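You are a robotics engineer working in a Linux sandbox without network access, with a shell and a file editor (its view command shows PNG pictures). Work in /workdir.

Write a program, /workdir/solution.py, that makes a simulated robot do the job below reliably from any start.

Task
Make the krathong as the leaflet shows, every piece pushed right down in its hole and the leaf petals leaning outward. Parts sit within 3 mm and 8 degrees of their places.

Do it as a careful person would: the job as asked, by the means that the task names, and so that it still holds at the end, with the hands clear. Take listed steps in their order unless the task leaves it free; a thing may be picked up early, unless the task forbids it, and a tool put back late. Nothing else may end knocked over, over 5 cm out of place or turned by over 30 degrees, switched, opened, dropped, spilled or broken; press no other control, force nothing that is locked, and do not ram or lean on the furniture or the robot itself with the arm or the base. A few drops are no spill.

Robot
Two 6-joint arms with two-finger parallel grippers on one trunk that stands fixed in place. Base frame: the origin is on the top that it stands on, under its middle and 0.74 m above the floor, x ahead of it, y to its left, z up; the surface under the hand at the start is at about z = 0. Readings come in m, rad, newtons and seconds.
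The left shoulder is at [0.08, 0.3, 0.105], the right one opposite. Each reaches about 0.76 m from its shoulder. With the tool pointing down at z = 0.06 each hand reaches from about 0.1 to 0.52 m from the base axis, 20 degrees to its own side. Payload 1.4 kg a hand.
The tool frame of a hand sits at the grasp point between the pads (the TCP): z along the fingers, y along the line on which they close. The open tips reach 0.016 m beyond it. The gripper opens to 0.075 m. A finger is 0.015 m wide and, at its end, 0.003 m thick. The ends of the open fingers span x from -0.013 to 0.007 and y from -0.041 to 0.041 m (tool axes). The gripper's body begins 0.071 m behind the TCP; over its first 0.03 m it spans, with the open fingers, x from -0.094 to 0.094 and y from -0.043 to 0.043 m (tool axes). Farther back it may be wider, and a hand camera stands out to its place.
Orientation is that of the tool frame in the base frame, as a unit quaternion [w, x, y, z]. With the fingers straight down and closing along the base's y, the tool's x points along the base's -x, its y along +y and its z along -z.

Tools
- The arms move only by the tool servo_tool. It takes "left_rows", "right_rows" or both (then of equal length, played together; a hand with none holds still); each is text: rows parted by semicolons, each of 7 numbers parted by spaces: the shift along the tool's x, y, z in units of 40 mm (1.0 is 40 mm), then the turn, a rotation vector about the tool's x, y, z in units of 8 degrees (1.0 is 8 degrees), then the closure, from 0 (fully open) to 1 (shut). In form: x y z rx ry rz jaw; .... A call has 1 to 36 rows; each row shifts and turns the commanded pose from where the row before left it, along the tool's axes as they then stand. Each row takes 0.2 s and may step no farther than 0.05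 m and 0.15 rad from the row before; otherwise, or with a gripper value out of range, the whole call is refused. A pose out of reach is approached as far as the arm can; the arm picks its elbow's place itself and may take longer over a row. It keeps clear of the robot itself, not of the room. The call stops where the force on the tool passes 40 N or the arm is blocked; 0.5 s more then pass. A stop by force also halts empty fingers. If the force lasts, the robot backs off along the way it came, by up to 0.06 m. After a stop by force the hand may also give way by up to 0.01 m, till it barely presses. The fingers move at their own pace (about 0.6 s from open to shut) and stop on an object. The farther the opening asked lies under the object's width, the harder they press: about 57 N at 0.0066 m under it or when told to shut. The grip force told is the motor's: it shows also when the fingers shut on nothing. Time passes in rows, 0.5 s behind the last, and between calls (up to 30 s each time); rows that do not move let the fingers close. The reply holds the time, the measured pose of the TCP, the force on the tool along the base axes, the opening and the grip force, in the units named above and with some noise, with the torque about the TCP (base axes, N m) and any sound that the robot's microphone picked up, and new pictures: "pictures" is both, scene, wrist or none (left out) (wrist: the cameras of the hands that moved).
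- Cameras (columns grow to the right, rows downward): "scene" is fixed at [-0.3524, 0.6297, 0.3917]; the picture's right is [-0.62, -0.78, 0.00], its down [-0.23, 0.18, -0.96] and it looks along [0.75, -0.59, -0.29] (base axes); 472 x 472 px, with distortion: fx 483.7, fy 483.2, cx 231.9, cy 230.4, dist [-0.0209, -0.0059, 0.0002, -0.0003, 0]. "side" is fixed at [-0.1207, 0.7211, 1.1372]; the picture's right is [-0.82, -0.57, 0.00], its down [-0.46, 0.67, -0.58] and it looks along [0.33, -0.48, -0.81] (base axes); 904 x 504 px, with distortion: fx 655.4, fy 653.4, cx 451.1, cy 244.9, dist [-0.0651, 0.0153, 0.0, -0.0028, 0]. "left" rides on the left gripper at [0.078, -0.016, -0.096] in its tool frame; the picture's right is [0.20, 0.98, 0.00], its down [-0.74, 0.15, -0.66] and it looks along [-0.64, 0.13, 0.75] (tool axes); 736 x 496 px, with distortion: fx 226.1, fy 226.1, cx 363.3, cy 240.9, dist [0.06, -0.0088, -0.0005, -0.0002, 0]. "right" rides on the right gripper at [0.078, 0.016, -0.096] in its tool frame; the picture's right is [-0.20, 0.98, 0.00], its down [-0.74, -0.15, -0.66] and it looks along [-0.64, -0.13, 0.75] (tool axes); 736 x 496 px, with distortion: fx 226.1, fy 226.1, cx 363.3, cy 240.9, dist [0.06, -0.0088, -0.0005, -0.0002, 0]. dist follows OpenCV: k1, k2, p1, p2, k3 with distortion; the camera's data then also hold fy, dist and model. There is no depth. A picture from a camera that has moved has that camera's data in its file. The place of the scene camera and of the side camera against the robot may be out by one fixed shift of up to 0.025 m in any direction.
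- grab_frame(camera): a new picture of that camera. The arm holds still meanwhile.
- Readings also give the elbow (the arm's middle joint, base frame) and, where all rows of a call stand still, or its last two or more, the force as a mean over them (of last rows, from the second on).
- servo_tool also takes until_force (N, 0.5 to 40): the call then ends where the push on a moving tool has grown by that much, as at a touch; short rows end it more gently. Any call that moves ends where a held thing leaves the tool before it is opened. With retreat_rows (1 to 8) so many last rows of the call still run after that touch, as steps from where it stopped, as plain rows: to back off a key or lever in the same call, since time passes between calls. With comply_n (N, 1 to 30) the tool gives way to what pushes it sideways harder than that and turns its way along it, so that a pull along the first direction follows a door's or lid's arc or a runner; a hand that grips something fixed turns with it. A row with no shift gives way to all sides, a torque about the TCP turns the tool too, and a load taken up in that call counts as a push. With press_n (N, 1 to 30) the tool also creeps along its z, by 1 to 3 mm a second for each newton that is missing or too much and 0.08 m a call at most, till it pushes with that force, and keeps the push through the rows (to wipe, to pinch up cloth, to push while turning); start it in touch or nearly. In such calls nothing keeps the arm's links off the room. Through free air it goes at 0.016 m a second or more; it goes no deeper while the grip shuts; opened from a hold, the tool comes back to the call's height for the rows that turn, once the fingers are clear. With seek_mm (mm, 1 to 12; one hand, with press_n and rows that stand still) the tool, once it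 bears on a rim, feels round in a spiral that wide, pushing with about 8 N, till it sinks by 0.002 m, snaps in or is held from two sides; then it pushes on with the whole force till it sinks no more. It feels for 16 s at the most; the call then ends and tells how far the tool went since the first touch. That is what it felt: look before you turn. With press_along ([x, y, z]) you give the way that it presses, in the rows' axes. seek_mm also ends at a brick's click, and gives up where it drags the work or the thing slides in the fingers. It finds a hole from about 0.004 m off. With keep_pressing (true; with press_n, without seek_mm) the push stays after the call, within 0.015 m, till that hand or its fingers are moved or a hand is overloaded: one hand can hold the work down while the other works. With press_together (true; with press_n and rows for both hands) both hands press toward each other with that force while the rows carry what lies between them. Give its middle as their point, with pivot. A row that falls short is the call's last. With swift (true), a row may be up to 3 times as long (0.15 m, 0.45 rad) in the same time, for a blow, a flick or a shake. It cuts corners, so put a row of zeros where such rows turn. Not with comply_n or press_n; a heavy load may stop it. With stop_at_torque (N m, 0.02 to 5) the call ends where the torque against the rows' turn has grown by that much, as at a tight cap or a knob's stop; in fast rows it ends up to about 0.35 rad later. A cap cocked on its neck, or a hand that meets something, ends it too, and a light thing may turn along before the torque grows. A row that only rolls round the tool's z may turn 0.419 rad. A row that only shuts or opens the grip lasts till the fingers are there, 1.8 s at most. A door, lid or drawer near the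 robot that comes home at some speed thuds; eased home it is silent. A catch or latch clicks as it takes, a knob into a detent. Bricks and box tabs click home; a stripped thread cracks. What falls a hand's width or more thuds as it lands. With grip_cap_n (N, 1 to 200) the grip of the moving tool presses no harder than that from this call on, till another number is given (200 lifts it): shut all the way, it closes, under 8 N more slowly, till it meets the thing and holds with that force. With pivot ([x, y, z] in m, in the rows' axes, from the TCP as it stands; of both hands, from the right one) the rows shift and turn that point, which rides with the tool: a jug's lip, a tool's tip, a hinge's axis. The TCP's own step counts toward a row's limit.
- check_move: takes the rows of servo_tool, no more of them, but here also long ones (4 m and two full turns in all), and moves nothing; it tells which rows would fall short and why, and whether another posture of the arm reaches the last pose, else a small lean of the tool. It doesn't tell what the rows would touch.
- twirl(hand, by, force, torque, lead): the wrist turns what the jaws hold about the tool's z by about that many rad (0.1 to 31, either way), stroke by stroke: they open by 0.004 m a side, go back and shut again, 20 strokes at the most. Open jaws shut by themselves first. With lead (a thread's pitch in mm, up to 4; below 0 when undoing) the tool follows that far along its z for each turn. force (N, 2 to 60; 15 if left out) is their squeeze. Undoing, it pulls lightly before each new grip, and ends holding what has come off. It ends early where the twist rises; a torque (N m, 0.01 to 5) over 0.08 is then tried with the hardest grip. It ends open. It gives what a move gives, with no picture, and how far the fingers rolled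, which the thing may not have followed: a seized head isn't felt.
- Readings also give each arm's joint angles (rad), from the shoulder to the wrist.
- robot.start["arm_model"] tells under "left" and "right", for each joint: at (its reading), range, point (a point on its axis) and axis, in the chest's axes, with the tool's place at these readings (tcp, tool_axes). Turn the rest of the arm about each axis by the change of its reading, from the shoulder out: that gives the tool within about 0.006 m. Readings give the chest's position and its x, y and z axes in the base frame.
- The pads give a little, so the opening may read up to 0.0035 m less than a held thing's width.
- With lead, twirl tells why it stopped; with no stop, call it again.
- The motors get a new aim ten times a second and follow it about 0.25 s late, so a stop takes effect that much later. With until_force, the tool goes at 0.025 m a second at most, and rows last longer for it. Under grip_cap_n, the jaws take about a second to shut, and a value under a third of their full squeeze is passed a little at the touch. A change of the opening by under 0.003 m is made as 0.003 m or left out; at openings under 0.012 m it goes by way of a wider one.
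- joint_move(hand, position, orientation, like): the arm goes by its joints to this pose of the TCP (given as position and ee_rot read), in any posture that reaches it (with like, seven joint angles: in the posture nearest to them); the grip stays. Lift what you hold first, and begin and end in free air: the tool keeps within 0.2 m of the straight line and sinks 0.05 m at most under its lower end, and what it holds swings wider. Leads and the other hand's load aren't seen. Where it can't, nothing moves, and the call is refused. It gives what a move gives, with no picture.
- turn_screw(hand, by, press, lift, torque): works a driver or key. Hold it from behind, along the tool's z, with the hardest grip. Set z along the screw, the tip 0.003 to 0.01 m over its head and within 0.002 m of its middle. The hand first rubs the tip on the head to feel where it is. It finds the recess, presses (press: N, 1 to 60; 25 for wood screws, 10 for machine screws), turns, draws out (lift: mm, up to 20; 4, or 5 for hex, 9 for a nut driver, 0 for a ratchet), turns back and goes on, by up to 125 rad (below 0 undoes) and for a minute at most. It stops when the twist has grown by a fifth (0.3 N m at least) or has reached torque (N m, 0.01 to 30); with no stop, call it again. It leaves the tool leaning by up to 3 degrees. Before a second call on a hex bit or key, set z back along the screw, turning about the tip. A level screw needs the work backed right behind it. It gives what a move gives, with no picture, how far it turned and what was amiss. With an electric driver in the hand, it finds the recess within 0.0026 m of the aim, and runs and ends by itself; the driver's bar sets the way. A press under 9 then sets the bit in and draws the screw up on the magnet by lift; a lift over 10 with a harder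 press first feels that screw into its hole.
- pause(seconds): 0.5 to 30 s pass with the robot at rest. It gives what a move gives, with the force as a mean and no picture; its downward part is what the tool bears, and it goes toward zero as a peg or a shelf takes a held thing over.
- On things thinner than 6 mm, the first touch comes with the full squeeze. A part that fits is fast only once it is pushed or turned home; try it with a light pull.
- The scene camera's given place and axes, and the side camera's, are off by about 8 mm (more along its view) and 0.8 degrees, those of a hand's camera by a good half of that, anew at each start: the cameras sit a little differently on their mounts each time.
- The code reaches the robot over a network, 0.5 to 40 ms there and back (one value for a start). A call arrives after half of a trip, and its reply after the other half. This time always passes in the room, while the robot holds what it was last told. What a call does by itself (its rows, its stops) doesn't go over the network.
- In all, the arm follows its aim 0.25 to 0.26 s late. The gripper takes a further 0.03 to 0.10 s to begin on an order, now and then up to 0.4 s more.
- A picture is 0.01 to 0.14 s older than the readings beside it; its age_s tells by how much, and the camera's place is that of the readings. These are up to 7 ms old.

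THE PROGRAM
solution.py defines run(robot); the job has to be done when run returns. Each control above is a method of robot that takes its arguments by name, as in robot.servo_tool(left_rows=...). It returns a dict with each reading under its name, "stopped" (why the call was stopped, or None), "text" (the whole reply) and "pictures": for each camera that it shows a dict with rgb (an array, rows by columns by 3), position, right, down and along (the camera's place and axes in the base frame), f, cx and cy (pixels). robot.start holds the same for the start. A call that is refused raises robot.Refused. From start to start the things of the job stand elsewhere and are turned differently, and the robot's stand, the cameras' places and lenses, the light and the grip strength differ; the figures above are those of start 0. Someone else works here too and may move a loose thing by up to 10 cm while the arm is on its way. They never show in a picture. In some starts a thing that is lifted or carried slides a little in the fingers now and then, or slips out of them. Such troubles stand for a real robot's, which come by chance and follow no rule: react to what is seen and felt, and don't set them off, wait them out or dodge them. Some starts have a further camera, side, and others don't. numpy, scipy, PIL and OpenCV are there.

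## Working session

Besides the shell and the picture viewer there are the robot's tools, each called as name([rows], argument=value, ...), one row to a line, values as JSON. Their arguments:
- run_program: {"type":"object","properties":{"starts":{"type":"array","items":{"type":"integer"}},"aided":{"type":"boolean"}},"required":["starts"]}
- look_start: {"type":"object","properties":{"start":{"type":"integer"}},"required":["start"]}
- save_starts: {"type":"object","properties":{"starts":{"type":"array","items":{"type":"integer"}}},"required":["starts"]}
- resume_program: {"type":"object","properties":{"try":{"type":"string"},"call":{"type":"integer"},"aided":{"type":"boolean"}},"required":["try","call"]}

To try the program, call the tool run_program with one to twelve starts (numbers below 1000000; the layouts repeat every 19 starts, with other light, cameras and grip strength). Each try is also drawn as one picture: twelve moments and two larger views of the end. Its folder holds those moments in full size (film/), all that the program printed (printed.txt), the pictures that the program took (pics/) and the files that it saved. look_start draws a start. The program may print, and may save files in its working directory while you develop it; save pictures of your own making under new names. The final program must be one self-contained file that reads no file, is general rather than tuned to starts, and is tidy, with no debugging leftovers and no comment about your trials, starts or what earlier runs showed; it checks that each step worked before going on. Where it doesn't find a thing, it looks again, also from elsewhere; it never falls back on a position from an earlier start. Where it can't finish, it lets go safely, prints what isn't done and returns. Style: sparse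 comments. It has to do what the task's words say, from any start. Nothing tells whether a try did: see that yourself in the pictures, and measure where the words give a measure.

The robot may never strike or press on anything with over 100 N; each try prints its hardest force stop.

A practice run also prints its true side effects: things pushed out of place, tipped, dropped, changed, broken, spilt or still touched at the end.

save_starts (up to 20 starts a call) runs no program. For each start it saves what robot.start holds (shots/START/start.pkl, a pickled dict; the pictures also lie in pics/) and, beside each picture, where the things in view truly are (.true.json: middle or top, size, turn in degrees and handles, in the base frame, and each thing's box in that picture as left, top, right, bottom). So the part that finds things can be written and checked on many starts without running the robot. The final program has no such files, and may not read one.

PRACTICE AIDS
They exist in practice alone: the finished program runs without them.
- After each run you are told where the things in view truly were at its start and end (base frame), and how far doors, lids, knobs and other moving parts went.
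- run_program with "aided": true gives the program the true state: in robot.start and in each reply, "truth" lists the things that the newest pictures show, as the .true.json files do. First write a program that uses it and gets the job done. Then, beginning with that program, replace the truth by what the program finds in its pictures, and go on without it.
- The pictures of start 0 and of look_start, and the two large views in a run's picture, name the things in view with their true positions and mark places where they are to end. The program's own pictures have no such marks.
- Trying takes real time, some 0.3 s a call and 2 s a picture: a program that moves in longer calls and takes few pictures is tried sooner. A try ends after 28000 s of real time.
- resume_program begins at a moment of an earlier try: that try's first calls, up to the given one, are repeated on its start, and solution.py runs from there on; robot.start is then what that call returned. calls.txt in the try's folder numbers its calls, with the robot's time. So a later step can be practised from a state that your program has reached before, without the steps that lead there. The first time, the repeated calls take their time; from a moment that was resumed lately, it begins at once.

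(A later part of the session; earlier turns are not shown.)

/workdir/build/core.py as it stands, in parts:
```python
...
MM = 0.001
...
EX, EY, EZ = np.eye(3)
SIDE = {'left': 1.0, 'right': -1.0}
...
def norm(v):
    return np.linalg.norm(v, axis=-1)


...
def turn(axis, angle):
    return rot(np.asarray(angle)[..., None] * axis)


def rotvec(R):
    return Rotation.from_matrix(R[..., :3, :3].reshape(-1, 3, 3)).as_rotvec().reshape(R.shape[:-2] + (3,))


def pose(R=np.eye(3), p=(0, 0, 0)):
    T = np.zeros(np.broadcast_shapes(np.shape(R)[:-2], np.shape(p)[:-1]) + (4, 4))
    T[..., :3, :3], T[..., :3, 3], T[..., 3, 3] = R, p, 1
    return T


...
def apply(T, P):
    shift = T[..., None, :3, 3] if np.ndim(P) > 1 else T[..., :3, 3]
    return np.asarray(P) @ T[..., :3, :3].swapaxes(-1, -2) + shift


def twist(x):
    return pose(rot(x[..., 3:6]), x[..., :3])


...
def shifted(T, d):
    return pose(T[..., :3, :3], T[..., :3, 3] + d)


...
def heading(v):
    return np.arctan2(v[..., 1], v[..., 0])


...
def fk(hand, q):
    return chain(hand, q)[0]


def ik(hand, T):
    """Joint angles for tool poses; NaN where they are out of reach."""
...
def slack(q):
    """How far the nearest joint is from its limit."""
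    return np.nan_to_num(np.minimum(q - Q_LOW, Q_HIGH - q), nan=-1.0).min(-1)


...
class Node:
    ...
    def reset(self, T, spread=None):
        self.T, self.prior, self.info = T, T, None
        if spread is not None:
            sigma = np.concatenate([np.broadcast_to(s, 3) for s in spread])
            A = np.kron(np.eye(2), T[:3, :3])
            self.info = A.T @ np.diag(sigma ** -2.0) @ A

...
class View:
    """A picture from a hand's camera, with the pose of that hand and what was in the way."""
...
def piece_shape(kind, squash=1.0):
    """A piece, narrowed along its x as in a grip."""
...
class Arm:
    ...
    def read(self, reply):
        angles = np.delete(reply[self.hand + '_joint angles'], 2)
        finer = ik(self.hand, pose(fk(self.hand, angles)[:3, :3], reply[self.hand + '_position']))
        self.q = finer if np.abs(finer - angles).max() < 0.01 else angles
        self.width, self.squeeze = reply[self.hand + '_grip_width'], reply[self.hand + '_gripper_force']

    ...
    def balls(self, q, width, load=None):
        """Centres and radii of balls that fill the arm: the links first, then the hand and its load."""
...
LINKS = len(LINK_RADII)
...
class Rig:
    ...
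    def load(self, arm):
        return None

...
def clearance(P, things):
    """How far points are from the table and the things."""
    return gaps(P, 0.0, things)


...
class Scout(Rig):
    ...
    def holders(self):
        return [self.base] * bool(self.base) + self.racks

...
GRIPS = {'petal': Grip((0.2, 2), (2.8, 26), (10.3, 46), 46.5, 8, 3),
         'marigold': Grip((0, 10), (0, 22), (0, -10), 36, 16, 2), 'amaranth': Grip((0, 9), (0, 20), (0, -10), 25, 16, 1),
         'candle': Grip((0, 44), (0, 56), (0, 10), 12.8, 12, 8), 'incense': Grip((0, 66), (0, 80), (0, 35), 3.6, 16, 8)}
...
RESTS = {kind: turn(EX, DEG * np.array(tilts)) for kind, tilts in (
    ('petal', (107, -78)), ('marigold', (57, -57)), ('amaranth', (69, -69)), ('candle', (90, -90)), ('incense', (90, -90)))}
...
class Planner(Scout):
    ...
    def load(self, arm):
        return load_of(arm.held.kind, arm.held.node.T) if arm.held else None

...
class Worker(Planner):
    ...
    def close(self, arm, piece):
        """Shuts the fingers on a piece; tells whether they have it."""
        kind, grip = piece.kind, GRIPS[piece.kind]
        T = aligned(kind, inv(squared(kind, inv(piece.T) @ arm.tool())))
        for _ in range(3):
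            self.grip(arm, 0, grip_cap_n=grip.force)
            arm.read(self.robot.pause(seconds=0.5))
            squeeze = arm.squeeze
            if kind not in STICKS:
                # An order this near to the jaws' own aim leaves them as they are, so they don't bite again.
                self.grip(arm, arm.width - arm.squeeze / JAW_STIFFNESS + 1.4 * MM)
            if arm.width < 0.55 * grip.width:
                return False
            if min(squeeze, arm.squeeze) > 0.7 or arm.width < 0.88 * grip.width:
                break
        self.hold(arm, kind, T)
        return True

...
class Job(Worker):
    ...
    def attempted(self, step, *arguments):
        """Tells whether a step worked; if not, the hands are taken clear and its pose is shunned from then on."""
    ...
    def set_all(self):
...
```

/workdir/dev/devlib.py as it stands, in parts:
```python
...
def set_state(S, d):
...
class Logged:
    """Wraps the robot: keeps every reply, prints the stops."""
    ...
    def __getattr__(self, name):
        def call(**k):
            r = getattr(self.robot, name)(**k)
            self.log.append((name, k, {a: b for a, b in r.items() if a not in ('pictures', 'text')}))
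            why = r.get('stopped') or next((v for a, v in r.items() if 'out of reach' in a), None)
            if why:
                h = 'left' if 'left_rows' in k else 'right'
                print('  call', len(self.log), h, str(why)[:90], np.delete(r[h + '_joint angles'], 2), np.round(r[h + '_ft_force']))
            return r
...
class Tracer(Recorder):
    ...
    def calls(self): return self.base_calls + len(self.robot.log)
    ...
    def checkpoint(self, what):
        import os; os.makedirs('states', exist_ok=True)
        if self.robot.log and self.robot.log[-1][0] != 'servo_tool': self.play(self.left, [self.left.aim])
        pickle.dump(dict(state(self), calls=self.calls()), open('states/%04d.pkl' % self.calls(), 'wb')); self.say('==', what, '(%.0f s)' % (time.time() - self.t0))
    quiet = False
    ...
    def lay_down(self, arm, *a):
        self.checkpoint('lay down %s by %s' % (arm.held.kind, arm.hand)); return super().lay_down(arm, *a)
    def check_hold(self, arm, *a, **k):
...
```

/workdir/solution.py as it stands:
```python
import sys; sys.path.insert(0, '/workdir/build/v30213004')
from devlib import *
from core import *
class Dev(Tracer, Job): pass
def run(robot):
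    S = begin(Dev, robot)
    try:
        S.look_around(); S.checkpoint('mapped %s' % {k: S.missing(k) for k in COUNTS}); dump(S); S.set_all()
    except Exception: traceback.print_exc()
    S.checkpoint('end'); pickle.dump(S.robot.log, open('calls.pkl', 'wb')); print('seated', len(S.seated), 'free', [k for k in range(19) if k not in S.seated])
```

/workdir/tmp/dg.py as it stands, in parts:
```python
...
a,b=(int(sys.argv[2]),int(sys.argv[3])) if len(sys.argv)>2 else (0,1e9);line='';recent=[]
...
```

```bash
cd /workdir; cat > tmp/sim.py <<'E'
"""Whole jobs with ideal sight and a kinematic robot: sim.py N..."""
from hd import *
import core as C, os, warnings, io
warnings.simplefilter('ignore')
def fit_(views,things,*a,**k):
    for t in things: t.node.cover=np.diag(np.repeat([1e-4,.002],3)**2)
    return []
C.fit=fit_;C.quality=lambda m,p:.9;C.agreement=lambda *a,**k:(.9,100);C.tint_share=lambda *a:1.;C.evidence=lambda m,p,d:-d
class Kin:
    class Refused(Exception): pass
    def __init__(s,d):
        s.start=d['start'];s.T={h:fk(h,d['q'][h]) for h in SIDE};s.w=dict(d['asked']);s.f={h:0 for h in SIDE};s.rows=0;s.grabs=0
    def reply(s):
        r={'stopped':None}
        for h in s.T:
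            r[h+'_position']=s.T[h][:3,3];r[h+'_joint angles']=np.insert(ik(h,s.T[h]),2,0);r[h+'_grip_width']=s.w[h];r[h+'_gripper_force']=s.f[h];r[h+'_ft_force']=np.zeros(3)
        return r
    def pause(s,**k): return s.reply()
    def servo_tool(s,**k):
        for h in s.T:
            for row in k.get(h+'_rows','').split(';'):
                if not row: continue
                v=np.array(row.split(),float);x=v[:6]*np.repeat([.04,np.radians(8)],3);s.rows+=1
                assert norm(x[:3])<.05 and norm(x[3:])<.15 and 0<=v[6]<=1,(x,v[6])
                s.T[h]=s.T[h]@twist(x);w=.075*(1-v[6])
                if k.get('grip_cap_n',200)<200: s.w[h],s.f[h]=.88*GRIPS[s.kind].width,3
                elif not s.f[h] or w>s.w[h]+.003: s.w[h],s.f[h]=w,0
                S=s.S;a,b=S.left,S.right;qa,qb=ik('left',s.T['left']),ik('right',s.T['right']);me,q=(a,qa) if h=='left' else (b,qb)
                if slack(q)<-.001: S.say('!! limit',h,q)
                (A,ra),(B,rb)=a.balls(qa[None],s.w['left']),b.balls(qb[None],s.w['right']);D=cdist(A[0],B[0])-ra[:,None]-rb
                if D.min()<.002 or min(D[:LINKS].min(),D[:,:LINKS].min())<.013: S.say('!! close %.0f %.0f'%(1e3*D.min(),1e3*min(D[:LINKS].min(),D[:,:LINKS].min())))
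        return s.reply()
    def grab_frame(s,camera): return {}
class Sim(Tracer,Job):
    quiet=True
    def look(S,arm,*a): S.robot.grab_frame(camera=arm.hand);return View(arm,None)
    def note(S,*a): pass
    def checkpoint(S,what): S.say('==',what,'(%.0f s)'%(time.time()-S.t0))
    def suspects(S,*a): return []
    def close(S,arm,piece): S.robot.robot.kind=piece.kind;return super().close(arm,piece)
    def update(S,views,P):
        for p in S.loose:
            if not p.quality:
                W=p.T;R=min((turn(EZ,heading((W[:3,:3]@R0.T)[:,0]))@R0 for R0 in RESTS[p.kind]),key=lambda R:norm(rotvec(R.T@W[:3,:3])))
                T=pose(R,W[:3,3]*[1,1,0]-(piece_shape(p.kind).points@R[2]).min()*EZ)
                while clearance(apply(T,p.shape.points),S.holders()).min()<-MM: T=shifted(T,MM*EZ)
                p.node.reset(T);p.quality=.9;p.node.cover=np.diag(np.repeat([5e-4,.02],3)**2)
for n in map(int,sys.argv[1:]):
    os.makedirs('/workdir/runs/sim%d'%n,exist_ok=True);os.chdir('/workdir/runs/sim%d'%n);open('log.txt','w')
    d=pickle.load(open(sorted(glob.glob(f'/workdir/runs/0*_start{n}/map.pkl'))[-1],'rb'));K=Kin(d);S=Sim(Logged(K));K.S=S;set_state(S,d);S.t0=time.time()
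    for a in S.arms: a.width=a.asked
    S.set_all();S.attempted(S.park);L=open('log.txt').read()
    print(n,'seated',len(S.seated),'calls',S.calls(),'rows',K.rows,'%.0fs'%(time.time()-S.t0),{w:L.count(w) for w in ('upright','lay down','shove','SETBACK','BUG','!! limit','!! close') if w in L},flush=True)
E
export OMP_NUM_THREADS=1 OPENBLAS_NUM_THREADS=1; (timeout 570 python3 tmp/sim.py 9 > tmp/xa.txt 2>&1 &  timeout 570 python3 tmp/sim.py 1 > tmp/xb.txt 2>&1; wait); tail -5 tmp/xa.txt tmp/xb.txt; python3 tmp/dg.py sim1 | cut -c1-420
```

```text
 |0 pick mar [ 0.19 -0.34 0.02] t0 R l-12 r0.2 c0.5 |12 cl s31.7/3.0 p31.7/3.0 s31.7/3.0 |14 set mar in 1 R l-12 |33 ++ 1 mar
 |36 pick mar [ 0.27 -0.39 0.04] t0 R l-15 r0.1 c0.6 |48 cl s31.7/3.0 p31.7/3.0 s31.7/3.0 |51 set mar in 2 R l-15 |70 ++ 2 mar
 |73 pick mar [ 0.33 -0.38 0.03] t0 R l-19 r0.2 c0.8 |84 cl s31.7/3.0 p31.7/3.0 s31.7/3.0 |86 set mar in 0 R l-18 |106 ++ 0 mar
 |109 pick ama [ 0.32 -0.16 0.03] t1 R l-18 r0.2 c0.6 |121 cl s22.0/3.0 p22.0/3.0 s22.0/3.0 |123 set ama in 5 R l-16 |143 ++ 5 ama
 |146 pick ama [ 0.4 -0.45 0.03] t0 R l-14 r0.3 c0.8 |157 cl s22.0/3.0 p22.0/3.0 s22.0/3.0 |159 set ama in 4 R l-13 |179 ++ 4 ama
 |182 pick ama [ 0.39 -0.27 0.03] t1 R l-33 r0.3 c1.2 |193 cl s22.0/3.0 p22.0/3.0 s22.0/3.0 |195 set ama in 3 R l-32 |214 ++ 3 ama
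 |217 pick pet [0.27 0.21 0.06] t0 L l-29 r0.2 c2.9 |228 cl s40.9/3.0 p40.9/3.0 s40.9/3.0 |231 set pet in 14 L l-30 |250 ++ 14 pet
 |253 pick pet [0.43 0.22 0.03] t76 L l44 r0.5 c4.4 |263 cl s40.9/3.0 p40.9/3.0 s40.9/3.0 |265 upright pet L l46 swing 46 c1.2 at [0.35 0.1 0.11] |279 lean now 0 hold 8.2 |279 set pet in 9 L l0 |299 ++ 9 pet
 |302 pick pet [0.22 0.3 0.02] t107 L l-108 r0.9 c5.4 |312 cl s40.9/3.0 p40.9/3.0 s40.9/3.0 |314 upright pet L l-108 swing -76 c1.9 at [0.19 0.06 0.17] |329 lean now -32 hold 9.8 |329 set pet in 11 L l-32 |348 ++ 11 pet
 |351 pick pet [0.47 0.45 0.02] t106 L l77 r0.9 c5.7 |360 cl s40.9/3.0 p40.9/3.0 s40.9/3.0 |362 upright pet L l77 swing 53 c1.7 at [0.37 0.19 0.19] |377 lean now 24 hold 8.4 |377 set pet in 8 L l24 |396 ++ 8 pet
 |399 pick pet [0.38 0.14 0.02] t93 L l-85 r1.5 c6.0 |410 cl s40.9/3.0 p40.9/3.0 s40.9/3.0 |412 upright pet L l-84 swing -44 c1.4 at [ 0.19 -0.1 0.12] |427 lean now -40 hold 9.5 |427 set pet in 10 L l-40 |445 ++ 10 pet
 |448 pick pet [0.2 0.4 0.02] t94 L l-93 r1.5 c7.7 |458 cl s40.9/3.0 p40.9/3.0 s40.9/3.0 |460 upright pet L l-93 swing -85 c2.7 at [ 0.18 -0.02 0.19] |475 lean now -7 hold 2.6 |475 set pet in 7 L l-7 |494 ++ 7 pet
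 |497 pick pet [0.36 0.45 0.02] t95 L l63 r1.4 c6.5 |506 cl s40.9/3.0 p40.9/3.0 s40.9/3.0 |508 upright pet L l63 swing 79 c2.5 at [0.25 0.16 0.22] |522 lean now -16 hold 5.8 |522 set pet in 12 L l-16 |543 ++ 12 pet
 |546 pick pet [0.47 0.3 0.02] t107 L l92 r4.4 c11.5 |556 cl s40.9/3.0 p40.9/3.0 s40.9/3.0 |556 !! limit left [-0.06 0.85 0.89 1.54 1.78 1.66] |558 upright pet L l92 swing 100 c3.6 at [ 0.4 -0.12 0.18] |558 !! limit left [-0.06 0.82 0.88 1.54 1.78 1.66] |573 lean now -7 hold 8.1 |573 upright pet L l-7 swing 16 c3.0 at [0.26 0.14 0.12] |587 lean now -24 hold 4.1 |587 set pet in 6 L l-24 |606 ++ 6 pet |609 shove [0.39 
 |631 pick pet [0.39 0.13 0.01] t106 L l-134 r1.2 c9.2 |641 cl s40.9/3.0 p40.9/3.0 s40.9/3.0 |643 lay down pet L |660 closer [(pet, 0.90, 106)]
 |660 pick pet [0.14 0.04 0.01] t106 R l76 r1.0 c5.8 |673 cl s40.9/3.0 p40.9/3.0 s40.9/3.0 |675 upright pet R l77 swing 61 c1.1 at [ 0.23 -0.17 0.12] |689 lean now 15 hold 7.8 |689 set pet in 13 R l15 |709 ++ 13 pet
 |712 pick can [ 0.43 -0.21 0.06] t0 R l-32 r0.1 c0.5 |721 cl s11.3/3.0 p11.3/3.0 |724 set can in 15 R l-32 |744 ++ 15 can
 |747 pick inc [ 0.43 -0.33 0.07] t1 R l-32 r0.1 c0.4 |756 cl s3.2/3.0 p3.2/3.0 |759 set inc in 18 R l-32 |778 ++ 18 inc
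 |781 pick inc [ 0.43 -0.39 0.07] t2 R l-33 r0.1 c0.5 |790 cl s3.2/3.0 p3.2/3.0 |793 set inc in 17 R l-33 |813 ++ 17 inc
 |816 pick inc [ 0.44 -0.27 0.07] t1 R l-32 r0.1 c0.8 |825 cl s3.2/3.0 p3.2/3.0 |828 set inc in 16 R l-33 |848 ++ 16 inc |851 inspect 19tail: option used in invalid context -- 5
```

```bash
cd /workdir && ls && tail -n 5 tmp/xa.txt tmp/xb.txt && wc -l prog/*.py && cat mk.sh
```

```text
build
dev
mk.sh
pics
prog
prog_ctx5
prog_ctx7
prog_ctx8
runs
shots
solution.py
src
start0
tmp
==> tmp/xa.txt <==
9 seated 19 calls 819 rows 5930 135s {'upright': 5, 'lay down': 2, '!! close': 69}

==> tmp/xb.txt <==
1 seated 19 calls 867 rows 6256 119s {'upright': 9, 'lay down': 1, 'shove': 1, '!! limit': 2}
   175 prog/a_kin.py
   348 prog/b_fit.py
   136 prog/c_model.py
   323 prog/d_rig.py
   172 prog/e_see.py
   222 prog/f_find.py
   240 prog/g_scout.py
   421 prog/h_plan.py
   356 prog/i_work.py
   118 prog/j_job.py
  2511 total
#!/bin/bash
# mk.sh [dev-file]: builds build/core.py; with a dev file, solution.py becomes that file (imports a frozen copy of core)
cd /workdir; cat prog/[a-z]_*.py > build/core.py
if [ -n "$1" ]; then v=$(date +%d%H%M%S); mkdir -p build/v$v; cp build/core.py dev/devlib.py build/v$v/
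 { echo "import sys; sys.path.insert(0, '/workdir/build/v$v')"; cat "$1"; } > solution.py; echo v$v; fi
```

```bash
cd /workdir && cat prog/j_job.py && cat dev/full.py
```

```text
# ---------------------------------------------------------------- the job

class Job(Worker):
    """Works through the leaflet, and looks again whenever the map is in doubt."""

    def count_seated(self):
        for piece in list(self.loose):
            for k in self.free_holes(piece.kind):
                if piece.quality > SURE[piece.kind] - 0.1 and in_place(piece.kind, inv(self.hole(k)) @ piece.T):
                    self.seat(piece, k)

    def look_again(self):
        """Maps the table anew."""
        self.park()
        self.unseen = [block((0.14, -0.8, 0), (0.7, 0.7, 0.15))] * self.stale
        try:
            views = [view for arm in self.arms for view in self.sweep(arm, 7)]
            matches = self.align(views)
            if self.gone(matches, self.base):
                above = []
                for arm in self.arms:
                    above += self.survey(arm, apply(self.base.T, ring(0.1)), 2, (0.26, 0.34), above)
                self.trace_base(above)
                views += above
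            if any(self.gone(matches, rack) for rack in self.racks):
                self.racks = [locate_rack([view for view in views if view.arm is arm], arm.hand) or rack
                              for arm, rack in zip(self.arms, self.racks)]
        finally:
            self.unseen = []
        self.stale = False
        self.search(views)

    def clear_doubts(self, kind):
        for piece in [piece for piece in self.loose if not piece.sure and piece.kind == kind]:
            for radius in (0.06, 0.13):
                if self.missing(kind):
                    self.look_closer(piece.centre, radius)
        if self.missing(kind) and not any(piece.kind == kind and piece.sure for piece in self.loose):
            self.look_again()
        self.count_seated()

    def work_on(self, kind):
        """Does the next step for this kind of piece."""
        if self.stale:
            self.look_again()
        for arm in self.arms:
            if arm.held:
                return self.carry_on(arm)
        self.clear_doubts(kind)
        if not self.free_holes(kind):
            return None
        pieces, outlook = [piece for piece in self.loose if piece.kind == kind], self.outlook(kind)
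        plan = self.choose(pieces, outlook)
        if not plan or plan.risk > 4.5:
            for piece in [plan.piece] if plan else pieces:
                shove = piece.sure and self.plan_shove(piece, outlook)
                if shove and (not plan or shove.cost < 2 * plan.risk - 4):
                    return self.shove(shove)
        if not plan:
            raise Setback('no %s can be taken' % kind)
        return self.pick(plan)

    def attempted(self, step, *arguments):
        """Tells whether a step worked; if not, the hands are taken clear and its pose is shunned from then on."""
        self.attempt = None
        try:
            step(*arguments)
            return True
        except (Setback, self.robot.Refused, ValueError, IndexError) as why:
            print('Setback:', why)
        self.failed += [self.attempt] * (self.attempt is not None)
        for arm in self.arms:
            if self.room(arm, arm.q[None], arm.width, self.obstacles(), self.load(arm))[0] < 6 * MM:
                with contextlib.suppress(Setback, self.robot.Refused):
                    self.withdraw(arm, 30 * MM)
        return False

    def let_go(self):
        for arm in self.arms:
            for _ in range(3):
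                if arm.held:
                    self.attempted(self.lay_down, arm, self.outlook(arm.held.kind))

    def set_kind(self, kind):
        setbacks = 0
        for _ in range(4 * len(self.free_holes(kind)) + 14):
            if not self.free_holes(kind) or setbacks > 7:
                break
            done = len(self.seated)
            setbacks += not self.attempted(self.work_on, kind)
            setbacks *= len(self.seated) <= done
        self.let_go()

    def set_all(self):
        for _ in range(3):
            for kind in COUNTS:
                self.set_kind(kind)
            seated = set(self.seated)
            if self.stale:
                self.attempted(self.look_again)
            if self.attempted(self.inspect, sorted(seated)) and seated == set(self.seated):
                break

    def make(self):
        if any(self.attempted(self.look_around) for _ in range(3)):
            self.set_all()
        any(self.attempted(self.park) for _ in range(3))
        for kind in COUNTS:
            if self.free_holes(kind):
                print('Not done: %d of %d %s holes are not filled' % (len(self.free_holes(kind)), COUNTS[kind], kind))
        if len(self.seated) == len(HOLES):
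            print('The krathong is made.')


def run(robot):
    Job(robot).make()
from devlib import *
from core import *
class Dev(Tracer, Job):
    def look_around(self):
        super().look_around(); self.checkpoint('mapped %s' % {k: self.missing(k) for k in COUNTS}); dump(self)
def run(robot):
    S = begin(Dev, robot)
    try: S.make()
    except Exception: traceback.print_exc()
    S.checkpoint('end'); pickle.dump(S.robot.log, open('calls.pkl', 'wb'))
```

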